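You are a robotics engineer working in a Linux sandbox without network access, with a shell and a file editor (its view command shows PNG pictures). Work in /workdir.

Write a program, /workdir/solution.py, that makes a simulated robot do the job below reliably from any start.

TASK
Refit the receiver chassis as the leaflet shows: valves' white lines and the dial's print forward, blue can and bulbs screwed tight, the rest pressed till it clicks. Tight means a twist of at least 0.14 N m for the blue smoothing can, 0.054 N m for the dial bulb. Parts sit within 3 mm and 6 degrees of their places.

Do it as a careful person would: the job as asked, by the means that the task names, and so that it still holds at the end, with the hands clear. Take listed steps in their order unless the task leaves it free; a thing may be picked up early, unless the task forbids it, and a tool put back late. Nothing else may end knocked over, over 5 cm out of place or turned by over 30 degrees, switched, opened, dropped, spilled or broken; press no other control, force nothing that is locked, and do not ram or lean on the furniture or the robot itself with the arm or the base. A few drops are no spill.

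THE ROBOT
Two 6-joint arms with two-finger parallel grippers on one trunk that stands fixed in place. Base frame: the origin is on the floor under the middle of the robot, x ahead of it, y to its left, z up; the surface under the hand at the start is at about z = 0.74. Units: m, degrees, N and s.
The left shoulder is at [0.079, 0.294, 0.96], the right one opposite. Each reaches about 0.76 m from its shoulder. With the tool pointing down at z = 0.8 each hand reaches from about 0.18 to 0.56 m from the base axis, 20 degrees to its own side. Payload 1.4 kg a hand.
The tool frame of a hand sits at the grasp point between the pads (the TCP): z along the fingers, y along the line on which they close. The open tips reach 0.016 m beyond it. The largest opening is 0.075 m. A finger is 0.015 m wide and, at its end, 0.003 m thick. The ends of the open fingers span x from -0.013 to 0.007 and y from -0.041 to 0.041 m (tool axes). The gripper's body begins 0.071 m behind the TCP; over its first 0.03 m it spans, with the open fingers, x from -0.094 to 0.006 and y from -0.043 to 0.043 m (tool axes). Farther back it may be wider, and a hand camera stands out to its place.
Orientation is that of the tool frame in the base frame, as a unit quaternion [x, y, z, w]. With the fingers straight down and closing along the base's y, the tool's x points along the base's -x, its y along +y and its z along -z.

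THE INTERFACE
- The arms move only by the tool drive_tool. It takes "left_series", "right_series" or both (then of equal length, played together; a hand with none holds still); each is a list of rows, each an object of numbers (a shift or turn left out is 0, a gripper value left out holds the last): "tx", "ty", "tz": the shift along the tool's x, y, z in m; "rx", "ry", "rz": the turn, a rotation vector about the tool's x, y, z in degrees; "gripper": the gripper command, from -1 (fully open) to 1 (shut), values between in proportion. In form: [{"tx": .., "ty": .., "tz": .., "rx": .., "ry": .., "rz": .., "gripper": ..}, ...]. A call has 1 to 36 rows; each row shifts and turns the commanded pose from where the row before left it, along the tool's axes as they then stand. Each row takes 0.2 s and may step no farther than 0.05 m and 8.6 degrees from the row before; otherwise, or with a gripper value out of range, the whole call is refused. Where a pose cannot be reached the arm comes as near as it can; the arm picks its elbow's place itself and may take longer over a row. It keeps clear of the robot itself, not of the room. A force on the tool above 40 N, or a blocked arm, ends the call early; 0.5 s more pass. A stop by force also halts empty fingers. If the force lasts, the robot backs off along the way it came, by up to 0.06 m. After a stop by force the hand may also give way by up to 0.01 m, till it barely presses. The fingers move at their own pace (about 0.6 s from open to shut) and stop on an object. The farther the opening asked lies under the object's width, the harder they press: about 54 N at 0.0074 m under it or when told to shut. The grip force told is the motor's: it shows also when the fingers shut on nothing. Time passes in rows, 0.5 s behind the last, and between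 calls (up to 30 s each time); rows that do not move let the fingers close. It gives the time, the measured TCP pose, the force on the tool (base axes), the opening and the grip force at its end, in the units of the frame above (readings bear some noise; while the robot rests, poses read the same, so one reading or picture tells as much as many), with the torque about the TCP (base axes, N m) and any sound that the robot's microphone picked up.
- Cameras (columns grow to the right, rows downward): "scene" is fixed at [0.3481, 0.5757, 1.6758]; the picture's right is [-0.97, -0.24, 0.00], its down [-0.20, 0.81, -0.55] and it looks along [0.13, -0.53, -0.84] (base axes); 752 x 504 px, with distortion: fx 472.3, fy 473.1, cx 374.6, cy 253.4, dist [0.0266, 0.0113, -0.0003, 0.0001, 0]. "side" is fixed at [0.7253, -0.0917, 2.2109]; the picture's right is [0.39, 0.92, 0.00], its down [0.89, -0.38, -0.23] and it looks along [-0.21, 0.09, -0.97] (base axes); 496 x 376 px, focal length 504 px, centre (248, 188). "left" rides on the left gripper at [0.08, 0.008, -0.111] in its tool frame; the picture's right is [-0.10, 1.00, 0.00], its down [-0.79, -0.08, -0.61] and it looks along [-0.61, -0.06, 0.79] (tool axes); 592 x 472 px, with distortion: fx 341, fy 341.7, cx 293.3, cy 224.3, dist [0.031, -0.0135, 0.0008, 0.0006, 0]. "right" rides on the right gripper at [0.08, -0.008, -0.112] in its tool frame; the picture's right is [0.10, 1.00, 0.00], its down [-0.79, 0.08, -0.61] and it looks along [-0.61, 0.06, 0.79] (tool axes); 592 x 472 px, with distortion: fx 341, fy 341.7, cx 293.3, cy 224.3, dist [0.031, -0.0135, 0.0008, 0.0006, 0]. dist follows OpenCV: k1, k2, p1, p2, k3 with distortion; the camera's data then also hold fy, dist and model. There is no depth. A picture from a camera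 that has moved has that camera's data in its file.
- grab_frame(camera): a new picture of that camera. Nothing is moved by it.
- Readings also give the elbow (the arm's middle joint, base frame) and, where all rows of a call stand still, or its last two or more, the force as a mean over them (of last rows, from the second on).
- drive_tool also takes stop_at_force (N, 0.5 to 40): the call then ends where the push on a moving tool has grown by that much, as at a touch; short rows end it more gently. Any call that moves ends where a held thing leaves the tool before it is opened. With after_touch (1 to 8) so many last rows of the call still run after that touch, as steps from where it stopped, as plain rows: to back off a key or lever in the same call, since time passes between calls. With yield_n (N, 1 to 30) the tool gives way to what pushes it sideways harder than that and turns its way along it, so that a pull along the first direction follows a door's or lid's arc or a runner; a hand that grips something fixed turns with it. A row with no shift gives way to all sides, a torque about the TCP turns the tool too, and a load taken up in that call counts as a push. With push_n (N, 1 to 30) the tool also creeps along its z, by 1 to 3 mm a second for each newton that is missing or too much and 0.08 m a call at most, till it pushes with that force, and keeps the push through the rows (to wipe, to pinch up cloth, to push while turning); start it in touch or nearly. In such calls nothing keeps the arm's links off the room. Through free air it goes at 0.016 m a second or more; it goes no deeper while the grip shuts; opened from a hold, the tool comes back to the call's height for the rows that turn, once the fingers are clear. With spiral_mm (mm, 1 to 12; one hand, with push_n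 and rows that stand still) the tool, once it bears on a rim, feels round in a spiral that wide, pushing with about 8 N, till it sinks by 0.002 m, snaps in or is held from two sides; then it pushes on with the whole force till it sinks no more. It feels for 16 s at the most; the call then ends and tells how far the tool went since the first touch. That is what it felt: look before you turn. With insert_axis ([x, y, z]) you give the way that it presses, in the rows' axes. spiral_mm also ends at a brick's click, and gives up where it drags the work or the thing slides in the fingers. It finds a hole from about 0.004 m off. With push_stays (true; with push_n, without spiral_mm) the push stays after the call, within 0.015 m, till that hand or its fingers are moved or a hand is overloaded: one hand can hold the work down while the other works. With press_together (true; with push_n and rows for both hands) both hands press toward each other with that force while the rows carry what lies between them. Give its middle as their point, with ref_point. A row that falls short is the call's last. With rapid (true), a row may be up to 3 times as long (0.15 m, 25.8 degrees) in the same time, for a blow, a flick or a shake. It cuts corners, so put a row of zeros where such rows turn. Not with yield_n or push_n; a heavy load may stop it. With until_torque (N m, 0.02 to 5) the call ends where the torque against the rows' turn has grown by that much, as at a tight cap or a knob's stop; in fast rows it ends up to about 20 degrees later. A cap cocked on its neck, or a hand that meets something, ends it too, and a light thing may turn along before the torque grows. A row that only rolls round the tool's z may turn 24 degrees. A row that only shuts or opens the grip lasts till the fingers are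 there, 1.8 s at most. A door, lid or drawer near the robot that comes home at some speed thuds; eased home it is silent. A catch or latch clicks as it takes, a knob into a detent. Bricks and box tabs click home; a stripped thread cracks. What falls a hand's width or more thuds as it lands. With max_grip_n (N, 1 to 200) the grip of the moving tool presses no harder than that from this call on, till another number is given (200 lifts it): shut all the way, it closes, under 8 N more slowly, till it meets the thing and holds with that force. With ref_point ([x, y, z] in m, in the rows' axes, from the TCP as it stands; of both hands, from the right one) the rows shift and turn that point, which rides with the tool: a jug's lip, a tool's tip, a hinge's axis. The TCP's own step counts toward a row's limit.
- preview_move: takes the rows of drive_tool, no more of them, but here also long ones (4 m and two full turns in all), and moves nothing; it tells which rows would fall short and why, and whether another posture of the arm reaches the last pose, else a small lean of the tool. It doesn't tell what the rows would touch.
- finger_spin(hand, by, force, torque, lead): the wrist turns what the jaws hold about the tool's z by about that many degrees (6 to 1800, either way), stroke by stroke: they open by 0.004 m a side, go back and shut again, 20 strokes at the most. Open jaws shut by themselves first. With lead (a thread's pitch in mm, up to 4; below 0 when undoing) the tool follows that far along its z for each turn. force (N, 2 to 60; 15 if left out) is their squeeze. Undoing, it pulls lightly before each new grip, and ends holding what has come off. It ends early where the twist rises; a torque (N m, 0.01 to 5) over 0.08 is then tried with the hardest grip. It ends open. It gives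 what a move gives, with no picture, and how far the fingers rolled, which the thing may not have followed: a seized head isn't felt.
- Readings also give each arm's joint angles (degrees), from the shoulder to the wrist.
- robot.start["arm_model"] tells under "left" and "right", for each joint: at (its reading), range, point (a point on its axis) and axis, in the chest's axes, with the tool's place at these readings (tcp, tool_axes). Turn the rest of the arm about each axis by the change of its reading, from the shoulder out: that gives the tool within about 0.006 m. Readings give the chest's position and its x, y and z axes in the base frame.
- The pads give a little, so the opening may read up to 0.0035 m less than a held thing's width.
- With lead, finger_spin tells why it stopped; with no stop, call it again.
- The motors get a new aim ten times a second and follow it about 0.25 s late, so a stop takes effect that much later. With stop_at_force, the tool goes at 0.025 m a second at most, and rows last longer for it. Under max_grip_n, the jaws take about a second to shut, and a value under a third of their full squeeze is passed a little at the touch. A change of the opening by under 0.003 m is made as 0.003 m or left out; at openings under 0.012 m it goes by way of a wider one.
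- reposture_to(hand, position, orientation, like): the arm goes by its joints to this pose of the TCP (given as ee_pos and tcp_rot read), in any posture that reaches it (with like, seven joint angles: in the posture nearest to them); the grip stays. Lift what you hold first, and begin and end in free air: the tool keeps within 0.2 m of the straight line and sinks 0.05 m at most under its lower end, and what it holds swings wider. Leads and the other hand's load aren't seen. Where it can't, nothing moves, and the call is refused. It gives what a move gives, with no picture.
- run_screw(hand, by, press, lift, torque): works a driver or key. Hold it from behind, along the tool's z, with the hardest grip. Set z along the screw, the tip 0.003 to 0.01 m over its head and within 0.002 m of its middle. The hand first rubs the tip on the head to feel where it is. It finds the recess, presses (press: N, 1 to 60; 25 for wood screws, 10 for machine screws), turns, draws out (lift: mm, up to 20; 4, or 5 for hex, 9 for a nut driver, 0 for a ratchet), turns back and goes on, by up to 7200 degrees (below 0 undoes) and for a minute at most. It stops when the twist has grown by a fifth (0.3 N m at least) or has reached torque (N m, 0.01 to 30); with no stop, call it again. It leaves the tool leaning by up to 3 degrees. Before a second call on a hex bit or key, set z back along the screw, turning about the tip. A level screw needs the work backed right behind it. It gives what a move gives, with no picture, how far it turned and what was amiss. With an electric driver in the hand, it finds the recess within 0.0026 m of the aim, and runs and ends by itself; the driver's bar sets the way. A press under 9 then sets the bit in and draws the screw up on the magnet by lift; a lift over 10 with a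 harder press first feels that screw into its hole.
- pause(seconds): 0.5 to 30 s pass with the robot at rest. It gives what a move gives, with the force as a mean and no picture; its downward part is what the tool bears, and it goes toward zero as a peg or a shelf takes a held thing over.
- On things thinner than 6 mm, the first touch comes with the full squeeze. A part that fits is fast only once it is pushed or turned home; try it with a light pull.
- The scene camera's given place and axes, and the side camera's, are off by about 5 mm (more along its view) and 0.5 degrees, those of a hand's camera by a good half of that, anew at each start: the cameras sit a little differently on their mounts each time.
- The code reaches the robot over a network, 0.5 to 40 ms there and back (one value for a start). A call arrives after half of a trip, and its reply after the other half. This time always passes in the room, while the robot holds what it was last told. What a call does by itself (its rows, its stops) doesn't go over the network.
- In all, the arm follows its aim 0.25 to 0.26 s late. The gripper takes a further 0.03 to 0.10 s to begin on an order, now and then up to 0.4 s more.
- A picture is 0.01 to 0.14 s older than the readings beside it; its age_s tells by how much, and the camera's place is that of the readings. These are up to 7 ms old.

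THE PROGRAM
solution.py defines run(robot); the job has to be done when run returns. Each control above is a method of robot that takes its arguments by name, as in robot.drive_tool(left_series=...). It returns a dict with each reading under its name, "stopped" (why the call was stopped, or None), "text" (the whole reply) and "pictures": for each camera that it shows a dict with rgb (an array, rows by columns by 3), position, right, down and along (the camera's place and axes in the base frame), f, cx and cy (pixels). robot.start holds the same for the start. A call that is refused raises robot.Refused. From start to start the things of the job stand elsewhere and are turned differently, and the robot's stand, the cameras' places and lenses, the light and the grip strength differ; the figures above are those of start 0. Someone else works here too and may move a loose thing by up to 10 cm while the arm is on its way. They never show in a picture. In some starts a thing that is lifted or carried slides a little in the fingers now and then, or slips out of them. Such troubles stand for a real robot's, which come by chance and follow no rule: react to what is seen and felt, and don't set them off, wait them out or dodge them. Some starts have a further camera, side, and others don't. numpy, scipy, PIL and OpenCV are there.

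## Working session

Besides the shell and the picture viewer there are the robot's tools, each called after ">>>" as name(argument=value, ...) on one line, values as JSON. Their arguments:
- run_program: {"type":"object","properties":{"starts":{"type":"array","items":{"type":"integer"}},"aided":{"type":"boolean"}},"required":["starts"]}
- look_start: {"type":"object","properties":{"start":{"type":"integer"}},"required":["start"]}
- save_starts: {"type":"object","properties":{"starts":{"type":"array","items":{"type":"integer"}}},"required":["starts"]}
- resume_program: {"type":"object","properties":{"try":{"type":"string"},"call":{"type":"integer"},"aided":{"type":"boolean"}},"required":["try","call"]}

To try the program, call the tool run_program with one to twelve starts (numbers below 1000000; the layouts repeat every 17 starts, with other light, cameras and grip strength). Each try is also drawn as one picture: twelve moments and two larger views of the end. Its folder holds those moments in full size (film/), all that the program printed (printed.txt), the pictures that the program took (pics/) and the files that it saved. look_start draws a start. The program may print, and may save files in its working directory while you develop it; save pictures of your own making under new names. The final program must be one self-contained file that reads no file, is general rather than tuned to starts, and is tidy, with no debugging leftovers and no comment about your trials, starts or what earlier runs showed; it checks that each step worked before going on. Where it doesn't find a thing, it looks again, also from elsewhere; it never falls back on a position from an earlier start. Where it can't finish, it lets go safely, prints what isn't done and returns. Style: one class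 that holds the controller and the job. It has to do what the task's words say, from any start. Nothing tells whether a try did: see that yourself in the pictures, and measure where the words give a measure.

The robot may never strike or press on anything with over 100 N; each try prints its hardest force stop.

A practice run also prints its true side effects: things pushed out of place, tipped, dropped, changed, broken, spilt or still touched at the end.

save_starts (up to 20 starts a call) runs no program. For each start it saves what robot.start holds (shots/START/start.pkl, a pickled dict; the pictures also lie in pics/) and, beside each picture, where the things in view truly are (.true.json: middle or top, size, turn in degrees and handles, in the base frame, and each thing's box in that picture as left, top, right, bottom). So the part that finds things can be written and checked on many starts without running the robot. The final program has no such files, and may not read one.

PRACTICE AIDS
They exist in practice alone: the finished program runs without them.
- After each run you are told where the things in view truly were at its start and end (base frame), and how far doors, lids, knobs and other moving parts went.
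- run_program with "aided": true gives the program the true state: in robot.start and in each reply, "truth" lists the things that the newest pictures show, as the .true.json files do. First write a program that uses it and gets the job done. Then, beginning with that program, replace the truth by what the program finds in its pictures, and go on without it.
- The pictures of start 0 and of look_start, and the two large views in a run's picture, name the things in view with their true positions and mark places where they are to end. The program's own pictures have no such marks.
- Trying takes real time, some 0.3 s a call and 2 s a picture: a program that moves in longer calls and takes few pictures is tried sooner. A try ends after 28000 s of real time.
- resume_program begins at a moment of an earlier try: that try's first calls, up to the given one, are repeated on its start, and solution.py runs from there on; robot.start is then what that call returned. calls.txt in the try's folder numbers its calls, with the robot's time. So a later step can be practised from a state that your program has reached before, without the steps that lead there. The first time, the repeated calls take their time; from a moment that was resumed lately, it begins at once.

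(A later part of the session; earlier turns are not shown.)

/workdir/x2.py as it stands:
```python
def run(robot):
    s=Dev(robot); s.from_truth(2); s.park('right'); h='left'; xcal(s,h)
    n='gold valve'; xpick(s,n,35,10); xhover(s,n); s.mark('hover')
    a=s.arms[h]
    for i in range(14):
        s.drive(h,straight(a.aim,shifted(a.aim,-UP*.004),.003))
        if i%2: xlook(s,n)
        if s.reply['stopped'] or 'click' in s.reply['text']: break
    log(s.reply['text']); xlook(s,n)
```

```bash
cd /workdir && ls && cat build.sh && wc -l src/* dev.py x1.py x2.py && cat src/a_geom.py
```

```text
__pycache__
ba0.py
ba1.py
build.sh
camposes.pkl
core.py
dev.py
lib0.py
mont.py
off0.py
params.pkl
pics
pmodel.py
runs
shots
solution.py
src
start0
t1.py
t2.py
t3.py
t4.py
tab.py
v
x1.py
x2.py
zoom.py
#!/bin/bash
# build.sh [extra files appended]
cd /workdir; cat src/a_geom.py src/b_models.py src/c0_head.py src/c_track.py src/d_move.py $(ls src/[e-z]_*.py 2>/dev/null) > core.py; cat core.py "$@" > solution.py; python -m py_compile solution.py
  419 src/a_geom.py
  125 src/b_models.py
   28 src/c0_head.py
  152 src/c_track.py
  140 src/d_move.py
   93 dev.py
   24 x1.py
    9 x2.py
  990 total
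import itertools
from functools import partial
from types import SimpleNamespace as Data

import cv2
import numpy as np
from scipy.spatial import ConvexHull
from scipy.spatial.transform import Rotation

MM = 0.001
DEG = np.pi / 180
UP = np.array([0.0, 0.0, 1.0])
HANDS = ("left", "right")


# ---------------------------------------------------------------- rigid frames

def rot(vector):
    return cv2.Rodrigues(np.asarray(vector, float))[0]


def rotvec(matrix):
    return Rotation.from_matrix(matrix).as_rotvec()


def frame(rotation=None, origin=(0, 0, 0)):
    out = np.eye(4)
    if rotation is not None:
        out[:3, :3] = rotation
    out[:3, 3] = origin
    return out


def level(origin, yaw=0.0):
    """An upright frame, turned by yaw degrees."""
    return frame(rot(UP * yaw * DEG), origin)


def inv(pose):
    return frame(pose[:3, :3].T, -pose[:3, :3].T @ pose[:3, 3])


def carry(pose, points):
    return np.asarray(points) @ pose[:3, :3].T + pose[:3, 3]


def nudge(six):
    """The frame of a shift and a rotation vector."""
    return frame(rot(six[3:]), six[:3])


def as_six(pose):
    return np.r_[pose[:3, 3], rotvec(pose[:3, :3])]


def adjoint(pose):
    """Turns a small nudge of this frame into the same motion in the room's axes."""
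    turn = pose[:3, :3]
    return np.block([[turn, np.cross(pose[:3, 3], turn.T).T], [0 * turn, turn]])


def shifted(pose, by):
    return frame(pose[:3, :3], pose[:3, 3] + by)


def yaw_of(pose):
    return np.arctan2(pose[1, 0], pose[0, 0]) / DEG


def tilt_of(pose):
    return np.arccos(np.clip(pose[2, 2], -1, 1)) / DEG


def wrap(degrees):
    return (degrees + 180) % 360 - 180


def length(vectors):
    return np.linalg.norm(vectors, axis=-1)


def unit(vectors):
    return vectors / (length(vectors)[..., None] + 1e-12)


# ---------------------------------------------------------------- solids
# A shape is a list of solids. Each solid carries points along its edges, one
# row each: place, tangent, the two faces' normals, crease flag, edge length.

def edge_rows(points, tangents, first, second, crease, step):
    columns = [np.broadcast_to(c, points.shape) for c in (points, tangents, first, second)]
    return np.hstack(columns + [np.tile([float(crease), step], (len(points), 1))])


def lathe(colour, profile, at=(0, 0, 0), trust=1.0):
    """An upright turned solid. The profile (mm) runs (radius, height) from the
    bottom up the outside; a third entry changes the colour from there on."""
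    at = np.array(at) * MM
    rz = np.array([p[:2] for p in profile], float) * MM
    colours = []
    for point in profile[:-1]:
        colour = point[2] if len(point) > 2 else colour
        colours.append(colour)
    run = np.diff(rz, axis=0)
    normal = unit(run[:, ::-1] * [1, -1])
    rows = []
    for i, (radius, height) in enumerate(rz):
        if radius < 0.5 * MM:
            continue
        a, b = max(i - 1, 0), min(i, len(run) - 1)
        count = int(2 * np.pi * radius / MM) + 4
        angle = np.arange(count) * 2 * np.pi / count
        out = np.c_[np.cos(angle), np.sin(angle), 0 * angle]
        crease = a == b or normal[a] @ normal[b] < 0.55 or colours[a] != colours[b]
        rows.append(edge_rows(at + out * radius + UP * height, np.cross(UP, out),
                              out * normal[a, 0] + UP * normal[a, 1],
                              out * normal[b, 0] + UP * normal[b, 1],
                              crease, 2 * np.pi * radius / count))
    middle = (rz[:, 1].min() + rz[:, 1].max()) / 2
    return Data(planes=None, at=at, rz=rz[:-1], run=run, normal=normal, trust=trust,
                colours=np.array(colours, float), edges=np.vstack(rows),
                centre=at + UP * middle, reach=length(rz - [0, middle]).max())


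def hull(colour, corners, trust=1.0):
    """The convex solid over the corners (mm)."""
    corners = np.array(list(corners), float) * MM
    mesh = ConvexHull(corners)
    rows = []
    for a, neighbours in enumerate(mesh.neighbors):
        for k, b in enumerate(neighbours):
            first, second = mesh.equations[a, :3], mesh.equations[b, :3]
            if b < a or first @ second > 0.99999:
                continue
            p, q = corners[np.sort(np.delete(mesh.simplices[a], k))]
            count = int(length(q - p) / MM) + 1
            points = p + np.outer((np.arange(count) + 0.5) / count, q - p)
            rows.append(edge_rows(points, unit(q - p), first, second, first @ second < 0.55,
                                  length(q - p) / count))
    centre = (corners.min(0) + corners.max(0)) / 2
    return Data(planes=np.unique(mesh.equations.round(8), axis=0), trust=trust,
                colours=np.array([colour], float), edges=np.vstack(rows),
                centre=centre, reach=length(corners - centre).max())


def block(colour, xs, ys, zs, at=(0, 0, 0), trust=1.0):
    return hull(colour, np.array(list(itertools.product(xs, ys, zs))) + at, trust)


def hit_solid(solid, eye, rays):
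    """Where unit rays meet a solid: distance, surface normal and colour."""
    if solid.planes is not None:
        normals = solid.planes[:, :3]
        slope = rays @ normals.T
        t = -(normals @ eye + solid.planes[:, 3]) / np.where(slope == 0, 1e-12, slope)
        entry = np.where(slope < 0, t, -np.inf)
        near, far = entry.max(1), np.where(slope >= 0, t, np.inf).min(1)
        return (np.where((near < far) & (near > 0), near, np.inf), normals[entry.argmax(1)],
                np.repeat(solid.colours, len(rays), 0))
    o = eye - solid.at
    nr, nz = solid.normal.T
    dx, dy, dz = rays.T[:, :, None]
    rest = (solid.normal * solid.rz).sum(1) - nz * o[2]
    a = nr ** 2 * (dx ** 2 + dy ** 2) - (nz * dz) ** 2 + 1e-15
    b = nr ** 2 * (o[0] * dx + o[1] * dy) + rest * nz * dz
    root = np.sqrt(np.maximum(b * b - a * (nr ** 2 * (o[0] ** 2 + o[1] ** 2) - rest ** 2), 0))
    t = np.stack([(-b - root) / a, (-b + root) / a])
    r = np.hypot(o[0] + t * dx, o[1] + t * dy) - solid.rz[:, 0]
    z = o[2] + t * dz - solid.rz[:, 1]
    along = (r * solid.run[:, 0] + z * solid.run[:, 1]) / (solid.run ** 2).sum(1)
    on = (np.abs(r * nr + z * nz) < 1e-6) & (along >= 0) & (along <= 1) & (t > 0)
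    t = np.where(on, t, np.inf).min(0)
    face, t = t.argmin(1), t.min(1)
    out = unit((o + np.minimum(t, 9)[:, None] * rays) * [1, 1, 0])
    return t, out * nr[face, None] + UP * nz[face, None], solid.colours[face]


def cast(scene, rays):
    """Trace unit rays through a scene {name: (shape, pose in the camera)}: for
    each the distance, the shaded colour and the number of the thing met."""
    depth, owner = np.full(len(rays), np.inf), np.full(len(rays), -1)
    colour = np.tile(np.array(BACKDROP, float), (len(rays), 1))
    for number, (shape, pose) in enumerate(scene.values()):
        eye, local = inv(pose)[:3, 3], rays @ pose[:3, :3]
        for solid in shape:
            to = solid.centre - eye
            near = np.flatnonzero(np.maximum(local @ to, 0) ** 2 > to @ to - solid.reach ** 2)
            if len(near):
                t, normal, paint = hit_solid(solid, eye, local[near])
                front = t < depth[near]
                near = near[front]
                depth[near], owner[near] = t[front], number
                colour[near] = paint[front] * (0.72 + 0.28 * normal[front, 2:])
    return depth, colour, owner


def contour(solid, eye):
    """The creases and silhouette of a solid that face the eye: place, tangent, length."""
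    rows = solid.edges
    view = eye - rows[:, :3]
    first, second = (view * rows[:, 6:9]).sum(1) > 0, (view * rows[:, 9:12]).sum(1) > 0
    found = [rows[(first != second) | (first & (rows[:, 12] > 0))][:, [0, 1, 2, 3, 4, 5, 13]]]
    if solid.planes is None:
        o = eye - solid.at
        for (r, z), (dr, dz) in zip(solid.rz, solid.run):
            cosine = (r + dr / dz * (o[2] - z)) / np.hypot(o[0], o[1]) if dz > 1e-5 else 2
            if abs(cosine) < 1:
                count = int(np.hypot(dr, dz) / MM) + 1
                along = (np.arange(count)[:, None] + 0.5) / count
                for angle in np.arctan2(o[1], o[0]) + np.arccos(cosine) * np.array([-1, 1]):
                    out = np.array([np.cos(angle), np.sin(angle), 0])
                    run = out * dr + UP * dz
                    found.append(np.c_[solid.at + out * r + UP * z + along * run,
                                       np.tile(np.r_[unit(run), length(run) / count], (count, 1))])
    return np.vstack(found)


# ---------------------------------------------------------------- pictures

def make_view(picture, camera):
    """A picture with its lens, its given place and its colour gradients."""
    u, _, v = np.linalg.svd(np.array([picture["right"], picture["down"], picture["along"]]).T)
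    return softened(Data(image=np.asarray(picture["rgb"], np.float32), camera=camera + " camera",
                         pose=frame(u @ v, picture["position"]),
                         focal=np.float32([picture["f"], picture.get("fy", picture["f"])]),
                         centre=np.float32([picture["cx"], picture["cy"]]),
                         dist=np.float32(picture.get("dist", np.zeros(5)))), 0.7)


def softened(view, blur):
    image = cv2.GaussianBlur(view.image, (0, 0), blur)
    slope = [cv2.Sobel(image, cv2.CV_32F, *order, scale=0.125) for order in ((1, 0), (0, 1))]
    size = np.sqrt((slope[0] ** 2 + slope[1] ** 2).sum(2))
    return Data(**{**vars(view), "image": image, "slope": slope, "size": size,
                   "grain": 1.0 + 1.5 * float(np.percentile(size[::3, ::3], 35))})


def project(view, points):
    depth = np.maximum(points[..., 2], 1e-3)
    x, y = np.clip(points[..., 0] / depth, -1.5, 1.5), np.clip(points[..., 1] / depth, -1.5, 1.5)
    k1, k2, p1, p2 = view.dist[:4]
    r = x * x + y * y
    k = 1 + k1 * r + k2 * r * r
    bent = [x * k + 2 * p1 * x * y + p2 * (r + 2 * x * x), y * k + p1 * (r + 2 * y * y) + 2 * p2 * x * y]
    return np.stack(bent, -1) * view.focal + view.centre


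def lens_slope(view, points):
    """How pixels move with their points: (point, 2, 3)."""
    here = project(view, points)
    return np.stack([project(view, points + step) - here for step in np.eye(3) * 1e-5], -1) / 1e-5


def rays_of(view, pixels):
    flat = ((np.asarray(pixels, float) - view.centre) / view.focal).reshape(-1, 1, 2)
    flat = cv2.undistortPoints(flat, np.eye(3), view.dist).reshape(-1, 2)
    return unit(np.c_[flat, np.ones(len(flat))])


def in_picture(view, pixels, margin=3):
    return ((pixels > margin) & (pixels < np.array(view.size.shape[::-1]) - 1 - margin)).all(-1)


def sample(image, pixels):
    return cv2.remap(image, pixels.astype(np.float32), None, cv2.INTER_LINEAR)


def expected_edges(view, scene, name, spacing):
    """The edge points of one thing that the camera should see, about spacing
    pixels apart, with their normals and the change of colour across them."""
    shape, pose = scene[name]
    eye = inv(pose)[:3, 3]
    rows = [contour(solid, eye) for solid in shape]
    solid = np.repeat(np.arange(len(shape)), [len(r) for r in rows])
    trust, rows = np.array([s.trust for s in shape])[solid], np.vstack(rows)
    points = carry(pose, rows[:, :3])
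    pixels = project(view, points)
    run = project(view, carry(pose, rows[:, :3] + rows[:, 3:6] * rows[:, 6:])) - pixels
    walked = np.cumsum(length(run) * trust * (in_picture(view, pixels) & (points[:, 2] > 0.02)))
    keep = np.flatnonzero(np.diff(walked // spacing, prepend=0))
    if not len(keep):
        return None
    pixels, normals = pixels[keep], unit(run[keep, ::-1] * [1, -1])
    sides = rays_of(view, np.r_[pixels - 0.8 * normals, pixels + 0.8 * normals])
    depth, colour, owner = (np.array(np.split(a, 2)) for a in cast(scene, sides))
    away = length(points[keep])
    step = colour[1] - colour[0]
    seen = ((depth.min(0) > 0.98 * away) & (owner == list(scene).index(name)).any(0)
            & (length(step) > 12))
    if not seen.any():
        return None
    return Data(points=rows[keep[seen], :3], pixels=pixels[seen], normals=normals[seen],
                step=unit(step[seen]), weight=np.minimum(length(step[seen]) / 70, 1),
                open=(owner < 0).any(0)[seen], solid=solid[keep[seen]])


def edge_response(view, edges, pixels, strict=False):
    """How strongly the picture changes as expected at pixels (edge, trial, 2):
    the plain gradient, and its share of all change there (at most 1)."""
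    across = sum(sample(view.slope[k], pixels) * edges.normals[:, None, k, None] for k in (0, 1))
    plain = (across * edges.step[:, None]).sum(2)
    if not strict:
        plain = np.where(edges.open[:, None], length(across), plain)
    return plain, plain / (sample(view.size, pixels) + view.grain)


def match_edges(view, edges, pixels, reach):
    """Seek each edge along its normal: the offset in pixels and how sure it is."""
    offsets = np.arange(-reach - 0.5, reach + 0.6, 0.5)
    plain, share = edge_response(view, edges, pixels[:, None] + offsets[:, None] * edges.normals[:, None])
    before, here, after = plain[:, :-2], plain[:, 1:-1], plain[:, 2:]
    sure = np.where((here >= before) & (here > after) & (share[:, 1:-1] > 0.3), share[:, 1:-1], 0)
    best = (sure * np.exp(-0.5 * (offsets[1:-1] / reach) ** 2)).argmax(1)
    row = np.arange(len(best))
    low, high = plain[row, np.maximum(best - 1, 0)], plain[row, np.minimum(best + 3, len(offsets) - 1)]
    fine = np.clip(0.5 * (high - low) / np.maximum(2 * here[row, best] - low - high, 1e-6), -0.5, 0.5)
    return offsets[best + 1] + fine, sure[row, best]


# ---------------------------------------------------------------- arms

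# An arm's errors: six joint offsets, four sags (per N m), and the misalignment of its foot.
ARM_ERRORS = np.r_[np.zeros(6), np.array([0.04, 0.12, 0.3, 1.2]) * DEG, np.zeros(6)]
ARM_SPREAD = np.r_[np.array([0.7, 0.7, 1, 1.5, 1.8, 2, 0.05, 0.1, 0.3, 0.7]) * DEG, [2.5 * MM] * 3, [0.7 * DEG] * 3]
PLAY = np.array([0.8, 1.0, 0.8, 0.2, 0.2, 0.2])
WIGGLE = np.array([0.6, 0.9, -0.9, 1.2, 1.2, 1.2])


def make_arm(model, chest):
    real = [0, 1, 3, 4, 5, 6]
    u, _, v = np.linalg.svd(np.array(model["tool_axes"]).T)
    return Data(real=real, at=np.array(model["at"])[real], range=np.array(model["range"])[real],
                points=carry(chest, np.array(model["point"])[real]),
                axes=unit(np.array(model["axis"])[real]) @ chest[:3, :3].T,
                tool=chest @ frame(u @ v, model["tcp"]))


def chain(arm, joints):
    """The tool's pose, and each joint's axis and a point on it."""
    pose, axes, points = np.eye(4), [], []
    for axis, point, angle in zip(arm.axes, arm.points, (joints - arm.at) * DEG):
        axes.append(pose[:3, :3] @ axis)
        points.append(carry(pose, point))
        turn = rot(axis * angle)
        pose = pose @ frame(turn, point - turn @ point)
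    return pose @ arm.tool, np.array(axes), np.array(points)


def joint_terms(arm, joints):
    """Each joint's error is a fixed offset plus a sag under the weight beyond it."""
    tool, axes, points = chain(arm, joints)
    places = np.vstack([points[1:], carry(tool, (-0.044, 0, -0.09))])
    weights = 9.81 * np.triu(np.tile([0, 1.2, 0.9, 0.4, 0.4, 0.6], (6, 1)))
    lever = weights @ places - weights.sum(1)[:, None] * points
    load = lever[:, 0] * axes[:, 1] - lever[:, 1] * axes[:, 0]
    return np.hstack([np.eye(6), np.diag(load)[:, 1:5]])


def solve_arm(arm, pose):
    """The joint angles for a tool pose, and the degrees to spare (below 0: out of reach)."""
    wrist = carry(pose, (-0.044, 0, -0.1663))
    out = wrist - arm.points[0]
    swing = np.arctan2(out[1], out[0])
    local = rot(-swing * UP) @ pose[:3, :3]
    lean, pitch = np.arcsin(np.clip(local[1, 2], -1, 1)), np.arctan2(local[0, 2], local[2, 2]) % (2 * np.pi)
    roll = yaw_of((rot((0, pitch, 0)) @ rot((-lean, 0, 0))).T @ local)
    far = np.hypot(out[0], out[1]) - 0.02 - 0.074 * np.sin(pitch)
    high = wrist[2] - arm.points[1, 2] - 0.074 * np.cos(pitch)
    upper, fore = length(np.diff(arm.points[1:4], axis=0))
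    cosine = (far ** 2 + high ** 2 - upper ** 2 - fore ** 2) / (2 * upper * fore)
    bend = np.arccos(np.clip(cosine, -1, 1))
    shoulder = (np.arctan2(far, high) - np.arctan2(fore * np.sin(bend), upper + fore * np.cos(bend))) / DEG
    elbow, side = bend / DEG + 13.76, -np.sign(arm.axes[0, 2])
    joints = np.array([-side * swing / DEG, shoulder, elbow, pitch / DEG - shoulder - elbow,
                       90 + side * lean / DEG, -side * roll])
    return joints, min((joints - arm.range[:, 0]).min(), (arm.range[:, 1] - joints).min(), bend / DEG / 3 - 1)


def leaning(yaw, lean):
    """The tool's orientation with level jaws, leaning from straight down toward the heading yaw."""
    return rot(yaw * DEG * UP) @ rot((0, -lean * DEG, 0)) @ np.diag([-1.0, 1.0, -1.0])


def reading(reply, hand):
    return frame(Rotation.from_quat(reply[hand + "_tcp_rot"]).as_matrix(), reply[hand + "_ee_pos"])


def fingers_of(hand):
    return [hand + " first finger", hand + " second finger"]


def straight(start, end, step, turn=7):
    """Poses on the straight way, at most step metres and turn degrees apart."""
    shift, spin = end[:3, 3] - start[:3, 3], rotvec(end[:3, :3] @ start[:3, :3].T)
    count = int(max(length(shift) / step, length(spin) / DEG / turn)) + 1
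    return [frame(rot(spin * u) @ start[:3, :3], start[:3, 3] + shift * u)
            for u in np.arange(1, count + 1) / count]


def swung(arm, start, end, step, turn=7):
    """Poses on the way that turns all joints evenly."""
    first, last = solve_arm(arm, start)[0], solve_arm(arm, end)[0]
    way = [start] + [chain(arm, joints)[0] for joints in np.linspace(first, last, 120)[1:-1]] + [end]
    poses = [start]
    for here, beyond in zip(way, way[1:]):
        six = as_six(inv(poses[-1]) @ beyond)
        if length(six[:3]) > step or length(six[3:]) > turn * DEG:
            poses += straight(poses[-1], here, step, turn)
    return poses[1:] + straight(poses[-1], end, step, turn)


def raised(arm, pose, height):
    """The pose lifted to a height, leaning out or in as far as the reach there demands."""
    lifted = shifted(pose, UP * (height - pose[2, 3]))
    axis = unit(np.cross(pose[:3, 3] - arm.points[0], UP))
    tried = [frame(rot(axis * lean * DEG) @ pose[:3, :3], lifted[:3, 3])
             for lean in sorted(range(-45, 46, 3), key=abs)]
    slack = np.array([solve_arm(arm, pose)[1] for pose in tried])
    return tried[np.minimum(slack, 3).argmax()]
```

```bash
cd /workdir && cat src/b_models.py src/c0_head.py
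```

```text
# ---------------------------------------------------------------- what the things look like
# Sizes in mm. Every thing has its origin under its middle, x to its back, y to the left.

STEEL, BROWN, IVORY, ZINC = (150, 148, 138), (50, 26, 18), (215, 208, 188), (95, 88, 78)
BRASS, BLACK, MAT, WOOD = (165, 118, 25), (32, 31, 29), (65, 95, 68), (175, 132, 88)
COPPER, BLUE, GREEN, CREAM = (170, 70, 25), (35, 58, 135), (25, 95, 55), (225, 200, 150)
TIN, RED, GOLD, GREY = (175, 172, 160), (185, 28, 22), (170, 128, 32), (118, 116, 114)
GRIPPER, BACKDROP = (45, 43, 40), (175, 155, 125)

TABLE_Z = 0.74
DECK, BACK_ROW, MIDDLE_ROW, FRONT_ROW = 42, 58.7, -9.3, -71.3


def valve(colour, height):
    return [lathe(BROWN, [(0, 0), (12.9, 0), (12.9, 17.8, colour), (14.9, 25.8), (15.25, height / 2 + 6),
                          (13.7, height - 19.7), (10.1, height - 10.8), (3.2, height - 6.2, BRASS),
                          (3.2, height - 0.4), (0, height - 0.4)])]


GLASS_VALVE = [lathe(BROWN, [(0, 0), (12.9, 0), (12.9, 17.8), (0, 17.8)]),
               lathe((130, 120, 105), [(12.9, 17.8), (14.9, 25.8), (15.25, 52), (13.7, 79), (10, 88), (0, 92)], trust=0)]
SCREEN = [lathe(TIN, [(20.1, 0), (20.1, 62), (17.4, 62, (100, 98, 90)), (17.4, 0)])]
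COIL_CAN = [lathe(COPPER, [(0, 0), (9.3, 0), (9.3, 10), (16.7, 10), (16.7, 64), (14.7, 66), (0, 66)])]
BLUE_CAN = [lathe(BLUE, [(0, 0), (7.8, 0), (7.8, 11), (15.8, 11), (15.8, 68.5), (14.3, 70), (13, 70, IVORY), (0, 70)])]
DRUM = [lathe(BRASS, [(0, 0), (6, 0), (6, 11.7, CREAM), (25, 11.7), (25, 24), (0, 24)])]
PLUG = [lathe(GREEN, [(0, 0), (7.3, 0), (7.3, 9), (10.7, 9), (10.7, 24), (9.7, 25), (0, 25)])]
BULB = [lathe(BRASS, [(0, 0), (4.7, 0), (4.7, 14.6, IVORY), (6.7, 19.6), (7.5, 23.1), (7, 26.6), (5.5, 30.1), (0, 31)])]
DIAL = [block((22, 20, 16), (-2, 2), (-74.8, 74.8), (0, 56))]
TRAY = [block(WOOD, (-92, 92), (-60, 60), (0, 15))]
STAND = [block(WOOD, (-19.8, 19.8), (-50, 50), (0, 17.7))]
TABLE = [block(MAT, (250, 950), (-520, 520), (-10, 0), trust=0)]


def part(shape, hand, seat, rim, width, grips, pad=4, keyed=False, twist=0.0):
    return Data(**locals())


# The leaflet's steps, in their order. seat: where the part's foot ends on the chassis; rim: the
# height at which it enters; width and grips: across the jaws, and the heights to hold it at;
# pad: how far beyond the TCP it is held; twist: the torque that counts as tight.
PARTS = {
    "gold valve": part(valve(GOLD, 82), "left", (BACK_ROW, -2, 43), 54, 30.5, (44,), keyed=True),
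    "red valve": part(valve(RED, 82), "left", (BACK_ROW, 128, 43), 54, 30.5, (44,), keyed=True),
    "first screen": part(SCREEN, "left", (BACK_ROW, -2, 42), 126, 40, (46,)),
    "second screen": part(SCREEN, "left", (BACK_ROW, 128, 42), 126, 40, (46,)),
    "first coil can": part(COIL_CAN, "right", (BACK_ROW, 63, 42), 52, 33.5, (52,)),
    "second coil can": part(COIL_CAN, "right", (BACK_ROW, -67.1, 42), 52, 33.5, (52,)),
    "black valve": part(valve(BLACK, 86), "left", (MIDDLE_ROW, -66, 43), 54, 30.5, (46,), keyed=True),
    "glass valve": part(GLASS_VALVE, "left", (MIDDLE_ROW, -2, 43), 54, 30.5, (50,), keyed=True),
    "grey valve": part(valve(GREY, 74), "left", (MIDDLE_ROW, 62, 43), 54, 30.5, (40,), keyed=True),
    "blue can": part(BLUE_CAN, "right", (MIDDLE_ROW, -130, 42), 53, 31.6, (56,), twist=0.14),
    "tuning drum": part(DRUM, "left", (MIDDLE_ROW, 128, 71), 82, 50, (20,), pad=9),
    "voltage plug": part(PLUG, "right", (FRONT_ROW, -142, 42), 51, 21.4, (19,), pad=10),
    "first bulb": part(BULB, "right", (FRONT_ROW, 102, 56), 66.5, 15, (23,), pad=10, twist=0.054),
    "second bulb": part(BULB, "right", (FRONT_ROW, -102, 56), 66.5, 15, (23,), pad=10, twist=0.054),
    "dial glass": part(DIAL, "right", (-73.3, 0, 50), 66, 4, (44,), keyed=True),
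}


def chassis_shape():
    def ring(colour, name, outer, inner, top, floor=()):
        return lathe(colour, [(outer, DECK), (outer, top), (inner, top), (inner, DECK + 0.2), *floor],
                     PARTS[name].seat[:2] + (0,))

    tuner = (MIDDLE_ROW, 128, 0)
    shape = [block(STEEL, (-94, 94), (-161.5, 161.5), (4.2, DECK), trust=0.5),
             block((125, 112, 95), (-22, 22), (-22, 22), (69.3, 70.8), tuner),
             block((80, 75, 65), (-22, 22), (-22, 22), (DECK, 43.5), tuner, trust=0.3),
             lathe((70, 65, 60), [(17, DECK), (17, 69.3)], tuner, trust=0),
             lathe(BRASS, [(2.9, 70.8), (2.9, 81.1), (1.9, 82.1), (0, 82.1)], tuner),
             block(BLACK, (33.9, 87.4), (-157.9, -104.3), (47.9, 73.7)),
             block(BLACK, (38, 83.4), (-154, -108.3), (73.7, 88), trust=0),
             ring(ZINC, "blue can", 14.9, 8.2, 52.9), ring(BROWN, "voltage plug", 12.8, 7.7, 51)]
    shape += [ring(BROWN, name, 16.9, 13.5, 53.8, [(0, DECK + 0.2)]) for name in PARTS if "valve" in name]
    shape += [ring(IVORY, name, 17, 9.8, 51.7) for name in PARTS if "coil" in name]
    for side in (1, -1):
        shape.append(lathe(BROWN, [(6.7, DECK), (6.7, 55.8, BRASS), (7.5, 55.8), (7.5, 66.6),
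                                   (4.7, 66.6, BROWN), (4.7, 55.8), (0, 55.8)], (FRONT_ROW, side * 102, 0)))
        shape += [block(BLACK, (face * 2.8, face * 5.4), (side * 62.1, side * 79.5), (DECK, 65.9), (-73.3, 0, 0))
                  for face in (1, -1)]
    return shape


def finger_shape(side):
    tip = [(3.7, 0.2, 15.7), (-7.1, 0.2, 17.2), (3.7, 2.6, 15.7), (-7.1, 2.6, 17.2)]
    knuckle = [(3.7, 0.2, -11), (3.7, 7.4, -11), (-19.3, 0.2, 4.2), (-19.3, 4.2, 4.2)]
    root = [(3.7, 24.3, -51.6), (-54.9, 0.2, -51.6), (-54.9, 20, -51.6), (3.7, 0.2, -51.6)]
    return [hull(GRIPPER, np.array(tip + knuckle) * [1, side, 1]),
            hull(GRIPPER, np.array(knuckle + root) * [1, side, 1]),
            block(GRIPPER, (-70, 4), (0, side * 25), (-70, -50), trust=0)]


CHASSIS = chassis_shape()
PALM = [block(GRIPPER, (-94, 7), (-50, 50), (-110, -59), trust=0)]
FINGERS = {side: finger_shape(side) for side in (1, -1)}


def outline_points(shape, every):
    return np.vstack([solid.edges[::every, :3] for solid in shape])


FINGER_POINTS = np.vstack([outline_points(FINGERS[1][:1], 5), outline_points(FINGERS[1][1:], 10)])
BODY_POINTS = np.vstack([
    outline_points(PALM + [block(GRIPPER, (-78, -10), (-34, 34), (-200, -110))], 14),
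    outline_points([block(GRIPPER, (-10, 85), (-10, 10), (-127, -117))], 9),
    carry(frame(rot((0, -38 * DEG, 0)), np.array([88, 0, -121]) * MM),
          outline_points([block(GRIPPER, (-13, 13), (-21, 21), (-13, 13))], 5))])


def hand_points(gap):
    """Points on the hand and its camera, for keeping clear of things."""
    finger = FINGER_POINTS + [0, gap / 2, 0]
    return np.vstack([finger, finger * [1, -1, 1], BODY_POINTS])


def distance_to(solid, points):
    if solid.planes is not None:
        beyond = points @ solid.planes[:, :3].T + solid.planes[:, 3]
    else:
        ends = np.vstack([solid.rz, solid.rz + solid.run])
        x, y, z = (points - solid.at).T
        beyond = np.c_[np.hypot(x, y) - ends[:, 0].max(), z - ends[:, 1].max(), ends[:, 1].min() - z]
    return length(np.maximum(beyond, 0)) + np.minimum(beyond.max(1), 0)


class Trouble(Exception):
    """A step did not work out."""


class ChassisRefit:
    """Sees the bench, drives both arms and fits the parts in the leaflet's order."""

    def __init__(self, robot):
        self.robot = robot
        self.nodes, self.arms, self.cov = {}, {}, np.zeros((0, 0))
        self.done = []
        start = robot.start
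        chest = frame(np.array(start["chest axes"]).T, start["chest position"])
        self.add("table", None, level((0, 0, TABLE_Z)), TABLE)
        for hand in HANDS:
            arm = self.arms[hand] = make_arm(start["arm_model"][hand], chest)
            arm.slot, arm.errors = self.new_slot(len(ARM_SPREAD)), ARM_ERRORS.copy()
            self.cov[arm.slot, arm.slot] = np.diag(ARM_SPREAD ** 2)
            arm.aim = arm.read = reading(start, hand)
            arm.mount = inv(arm.read) @ make_view(start["pictures"][hand], hand).pose
            arm.holds = None
            self.add(hand + " flange", hand, np.eye(4), spread=(1.2, 1.2, 1.2, 0.2, 0.2, 0.2))
            self.add(hand + " hand", hand + " flange", np.eye(4), PALM, PLAY)
            self.add(hand + " camera", hand + " hand", arm.mount, spread=(2.5, 2.5, 3, 0.3, 0.3, 0.3))
        self.take(start)
```

```bash
cd /workdir && cat src/c_track.py src/d_move.py
```

```text
    # ------------------------------------------------------------ belief
    # Things, hands and cameras form a tree of frames. One Kalman filter holds
    # the error of every frame against its parent and the arms' joint errors.

    def add(self, name, parent, local, shape=(), spread=(0,) * 6):
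        """Enter a frame, or enter it anew, with a spread in mm and degrees."""
        if name in self.nodes:
            slot = self.nodes[name].slot
            self.cov[slot] = self.cov[:, slot] = 0
        else:
            slot = self.new_slot(6)
        self.nodes[name] = Data(parent=parent, local=local, shape=shape, slot=slot)
        self.loosen(name, spread)

    def new_slot(self, size):
        self.cov = np.pad(self.cov, (0, size))
        return slice(len(self.cov) - size, len(self.cov))

    def loosen(self, name, spread):
        slot = self.nodes[name].slot
        self.cov[slot, slot] += np.diag((np.array(spread) * np.repeat([MM, DEG], 3)) ** 2)

    def pose(self, name, change=None):
        """Where a frame is in the room, optionally under a change of the belief."""
        if name is None:
            return np.eye(4)
        if name in HANDS:
            arm = self.arms[name]
            return self.true_tool(name, arm.read, arm.joints, 0 if change is None else change[arm.slot])
        node = self.nodes[name]
        pose = self.pose(node.parent, change) @ node.local
        return pose if change is None else pose @ nudge(change[node.slot])

    def twist(self, name):
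        """How a frame moves in the room for each entry of the belief."""
        out = np.zeros((6, len(self.cov)))
        if name in HANDS:
            arm = self.arms[name]
            _, axes, points = chain(arm, arm.joints)
            by_joints = np.hstack([np.cross(points, axes), axes]).T @ joint_terms(arm, arm.joints)
            out[:, arm.slot] = np.hstack([by_joints, adjoint(level(arm.points[0]))])
        elif name is not None:
            out = self.twist(self.nodes[name].parent)
            out[:, self.nodes[name].slot] = adjoint(self.pose(name))
        return out

    def true_tool(self, hand, read, joints, change=0):
        """Where the tool truly is when the motors read this pose."""
        arm = self.arms[hand]
        errors, foot = arm.errors + change, level(arm.points[0])
        bent = chain(arm, joints + joint_terms(arm, joints) @ errors[:10] / DEG)[0]
        return foot @ nudge(errors[10:]) @ inv(foot) @ bent @ inv(chain(arm, joints)[0]) @ read

    def adopt(self, fit):
        for node in self.nodes.values():
            node.local = node.local @ nudge(fit.change[node.slot])
        for arm in self.arms.values():
            arm.errors = arm.errors + fit.change[arm.slot]
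        self.cov = (fit.cov + fit.cov.T) / 2

    # ------------------------------------------------------------ fitting shapes to pictures

    def scene_for(self, view, change=None):
        camera = inv(self.pose(view.camera, change))
        return {name: (node.shape, camera @ self.pose(name, change))
                for name, node in self.nodes.items() if len(node.shape)}

    def edges_of(self, view, names, change=None, spacing=4):
        scene = self.scene_for(view, change)
        found = {name: expected_edges(view, scene, name, spacing) for name in names}
        found = {name: edges for name, edges in found.items() if edges}
        if sum(len(edges.points) for edges in found.values()) < 10:
            return None
        keys = vars(next(iter(found.values())))
        edges = Data(**{key: np.concatenate([vars(e)[key] for e in found.values()]) for key in keys})
        edges.thing = np.repeat(np.arange(len(found)), [len(e.points) for e in found.values()])
        edges.names = list(found)
        edges.twists = [self.twist(name) - self.twist(view.camera) for name in found]
        return edges

    def placed(self, view, edges, change):
        """The edge points in the camera, and how they move there with the belief."""
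        camera = inv(self.pose(view.camera, change))
        points = np.zeros_like(edges.points)
        moves = np.zeros(points.shape + (len(self.cov),))
        for k, (name, twist) in enumerate(zip(edges.names, edges.twists)):
            own = edges.thing == k
            room = carry(self.pose(name, change), edges.points[own])
            lever = np.cross(np.eye(3)[:, None], room).transpose(1, 2, 0)
            points[own], moves[own] = carry(camera, room), camera[:3, :3] @ (twist[:3] + lever @ twist[3:])
        return points, moves

    def guesses(self, view, edges, count):
        """Try a grid over what the belief leaves open; the best separate changes."""
        points, moves = self.placed(view, edges, None)
        values, vectors = np.linalg.eigh(self.cov)
        root = vectors * np.sqrt(np.maximum(values, 0))
        flow = (lens_slope(view, points) @ moves @ root).reshape(-1, len(root))
        power, modes = np.linalg.eigh(flow.T @ flow / len(points))
        size, modes = np.sqrt(np.maximum(power[::-1][:4], 1e-9)), root @ modes[:, ::-1][:, :4]
        step = 2.0
        while np.prod(2 * (3.2 * size // step) + 1) > 40000:
            step *= 1.1
        axes = [np.arange(-(3.2 * s // step), 3.2 * s // step + 1) * step for s in size]
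        grid = np.stack(np.meshgrid(*axes), -1).reshape(-1, 4)
        grid = grid[length(grid / size) < 4]
        pick = np.unique(np.linspace(0, len(points) - 1, 160).astype(int))
        few = Data(normals=edges.normals[pick].astype(np.float32), step=edges.step[pick].astype(np.float32))
        soft = softened(view, step / 2.5) if step > 2.5 else view
        shifts = (moves[pick] @ modes / size).transpose(0, 2, 1)
        score = []
        for part in np.array_split(grid, len(grid) // 2000 + 1):
            pixels = project(view, (points[pick, None] + part @ shifts).astype(np.float32))
            score.append(edges.weight[pick] @ edge_response(soft, few, pixels, strict=True)[1])
        score = np.concatenate(score) / edges.weight[pick].sum() - 0.003 * length(grid / size) ** 2
        best, floor = [], score.max() - 0.4 * abs(score.max())
        while len(best) < count and score.max() >= floor:
            top = grid[score.argmax()]
            best.append(modes @ (top / size))
            score[length(grid - top) < 2.6 * step] = -9
        return best

    def refine(self, view, edges, change, reaches):
        """Pull the edges onto the picture's, weighing that against the belief."""
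        for reach in reaches:
            points, moves = self.placed(view, edges, change)
            offset, sure = match_edges(view, edges, project(view, points), reach)
            rows = (edges.normals[:, None] @ lens_slope(view, points) @ moves)[:, 0]
            wanted, left = offset + rows @ change, offset
            for scale in (0.6 * reach, 0.4 * reach, 0.25 * reach):
                weight = sure * edges.weight / (1 + (left / scale) ** 2) ** 2
                weight = weight / (0.5 + weight.sum() / 120)
                known = rows.T * weight
                cov = np.linalg.solve(np.eye(len(self.cov)) + self.cov @ known @ rows, self.cov)
                change = cov @ known @ wanted
                left = wanted - rows @ change
        agree = sure * np.exp(-0.5 * left ** 2) * edges.weight
        each = {name: agree[edges.thing == k].sum() / edges.weight[edges.thing == k].sum()
                for k, name in enumerate(edges.names)}
        return Data(change=change, cov=cov, score=agree.sum() / edges.weight.sum(), each=each,
                    count=edges.weight.sum())

    def fit(self, view, names, tries=4, spacing=4):
        """The best fit of the named things to the picture; None if out of sight."""
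        edges = self.edges_of(view, names, spacing=spacing)
        if edges is None:
            return None
        fits = [self.refine(view, edges, guess, (5, 3, 3)) for guess in self.guesses(view, edges, tries)]
        best = max(fits, key=lambda fit: fit.score)
        edges = self.edges_of(view, names, best.change, spacing * 0.75)
        return self.refine(view, edges, best.change, (4, 3, 2.5)) if edges else None

    # ------------------------------------------------------------ moving

    def take(self, reply):
        """Take in new readings. The farther a hand has moved, the less is known of its play."""
        self.reply = reply
        for hand, arm in self.arms.items():
            moved = as_six(inv(arm.read) @ reading(reply, hand))
            arm.read, arm.gap = reading(reply, hand), reply[hand + "_finger_gap"]
            arm.joints = np.array(reply[hand + "_joint angles"])[arm.real]
            kept = np.exp(-length(moved[:3]) / 0.08 - length(moved[3:]) / 0.5)
            node = self.nodes[hand + " hand"]
            node.local = nudge(kept * as_six(node.local))
            self.cov[node.slot] *= kept
            self.cov[:, node.slot] *= kept
            self.loosen(hand + " hand", PLAY * np.sqrt(1.02 - kept ** 2))
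            for side, name in zip(FINGERS, fingers_of(hand)):
                self.add(name, hand + " hand", level((0, side * arm.gap / 2, 0)), FINGERS[side])

    def aim_for(self, hand, pose):
        """What the motors have to read for the hand truly to be at this pose."""
        arm = self.arms[hand]
        wanted = pose @ inv(self.nodes[hand + " flange"].local @ self.nodes[hand + " hand"].local)
        aim = wanted @ inv(self.true_tool(hand, arm.read, arm.joints)) @ arm.read
        for _ in range(3):
            aim = wanted @ inv(self.true_tool(hand, aim, solve_arm(arm, aim)[0])) @ aim
        return aim

    def slack(self, hand, pose):
        """How many degrees the joints have to spare at this pose."""
        return solve_arm(self.arms[hand], self.aim_for(hand, pose))[1]

    def drive(self, hand, aims, gap=None, **options):
        """Send the arm through these motor poses, one row each."""
        arm = self.arms[hand]
        for first in range(0, len(aims), 36):
            rows, last = [], arm.aim
            for aim in aims[first:first + 36]:
                step = as_six(inv(last) @ aim) / np.repeat([1, DEG], 3)
                rows.append(dict(zip(("tx", "ty", "tz", "rx", "ry", "rz"), step.tolist())))
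                if gap is not None:
                    rows[-1]["gripper"] = float(np.clip(1 - 2 * gap / 0.075, -1, 1))
                last = aim
            self.take(self.robot.drive_tool(**{hand + "_series": rows}, **options))
            cut_short = self.reply["stopped"] or "out of reach" in self.reply["text"]
            arm.aim = arm.read if cut_short or "push_n" in options else last
            if cut_short:
                break
        return self.reply

    def shake(self, hand, aim):
        """A fading wiggle of the joints about a pose, which lets their friction go."""
        arm = self.arms[hand]
        joints = solve_arm(arm, aim)[0]
        rest = inv(chain(arm, joints)[0]) @ aim
        return [chain(arm, joints + WIGGLE * size)[0] @ rest for size in (1, -0.8, 0.6, -0.45, 0.3, -0.15, 0)]

    def move(self, hand, pose, gap=None, settle=False, step=0.012):
        """Move the hand straight to a true pose."""
        aim = self.aim_for(hand, pose)
        aims = straight(self.arms[hand].aim, aim, step)
        return self.drive(hand, aims + (self.shake(hand, aim) if settle else []), gap)

    def set_gap(self, hand, gap, force=200):
        return self.drive(hand, [self.arms[hand].aim], gap, max_grip_n=force)

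    def obstacles(self, but=()):
        return [(node.shape, inv(self.pose(name))) for name, node in self.nodes.items()
                if len(node.shape) and name not in but and not (node.parent or "").startswith(HANDS)]

    def carried_points(self, hand, gap):
        points, held = hand_points(gap), self.arms[hand].holds
        if held:
            points = np.vstack([points, carry(self.nodes[held].local, outline_points(PARTS[held].shape, 6))])
        return points

    def travel(self, hand, pose, gap=None, settle=False):
        """Go to a true pose through free air, by the lowest way that keeps clear of all things."""
        arm = self.arms[hand]
        obstacles = self.obstacles()
        points = self.carried_points(hand, max(arm.gap, gap or 0))
        goal = self.aim_for(hand, pose)

        def room(aims):
            true = [self.true_tool(hand, aim, solve_arm(arm, aim)[0]) for aim in aims]
            return np.array([clearance(obstacles, carry(tool, points)) for tool in true])

        best = None
        for rise in (None, 0.0, 0.02, 0.04, 0.07, 0.1, 0.13, 0.16):
            ends = [arm.aim, goal]
            if rise is not None:
                ends = [raised(arm, end, max(arm.aim[2, 3], goal[2, 3]) + rise) for end in ends]
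            legs = [(straight, arm.aim, ends[0]), (partial(swung, arm), *ends), (straight, ends[1], goal)]
            way = [arm.aim] + [aim for make, a, b in legs for aim in make(a, b, 0.012, 5)]
            free = room(way)
            walked = np.cumsum([0] + [length(b[:3, 3] - a[:3, 3]) for a, b in zip(way, way[1:])])
            wanted = np.minimum(np.minimum(free[0] + 0.2 * walked, free[-1] + 0.2 * (walked[-1] - walked)), 0.022)
            spare = (free - wanted).min()
            if best is None or spare > best[0]:
                best = spare, legs
            if spare > -0.003:
                break
        aims = []
        for (make, a, b), step in zip(best[1], (0.02, 0.035, 0.02)):
            if length(as_six(inv(a) @ b)) > 1e-4:
                aims += make(a, b, step) + [b]
        self.drive(hand, aims[:-1] + (self.shake(hand, goal) if settle else []), gap)

    def park(self, hand):
        side = 1 if hand == "left" else -1
        self.travel(hand, frame(leaning(0, 15), (0.26, side * 0.31, 0.98)))

    # ------------------------------------------------------------ looking

    def picture(self, camera):
        view = make_view(self.robot.grab_frame(camera=camera)["pictures"][camera], camera)
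        if camera in HANDS:
            self.arms[camera].read = view.pose @ inv(self.arms[camera].mount)
        return view

    def standing(self):
        """The things that are on the bench, not in a hand."""
        return [name for name, node in self.nodes.items()
                if len(node.shape) and not (node.parent or "").startswith(HANDS)]

    def update(self, view, names, least=0.3, **options):
        """Fit the things to the picture and believe the result if it is good."""
        fit = self.fit(view, names, **options)
        if fit is None or fit.score < least:
            return None
        self.adopt(fit)
        return fit

    def look(self, hand):
        view = self.picture(hand)
        held = self.arms[hand].holds
        self.update(view, fingers_of(hand), 0.45)
        view.bench = self.update(view, self.standing())
        view.held = self.update(view, [held]) if held else None
        return view
```

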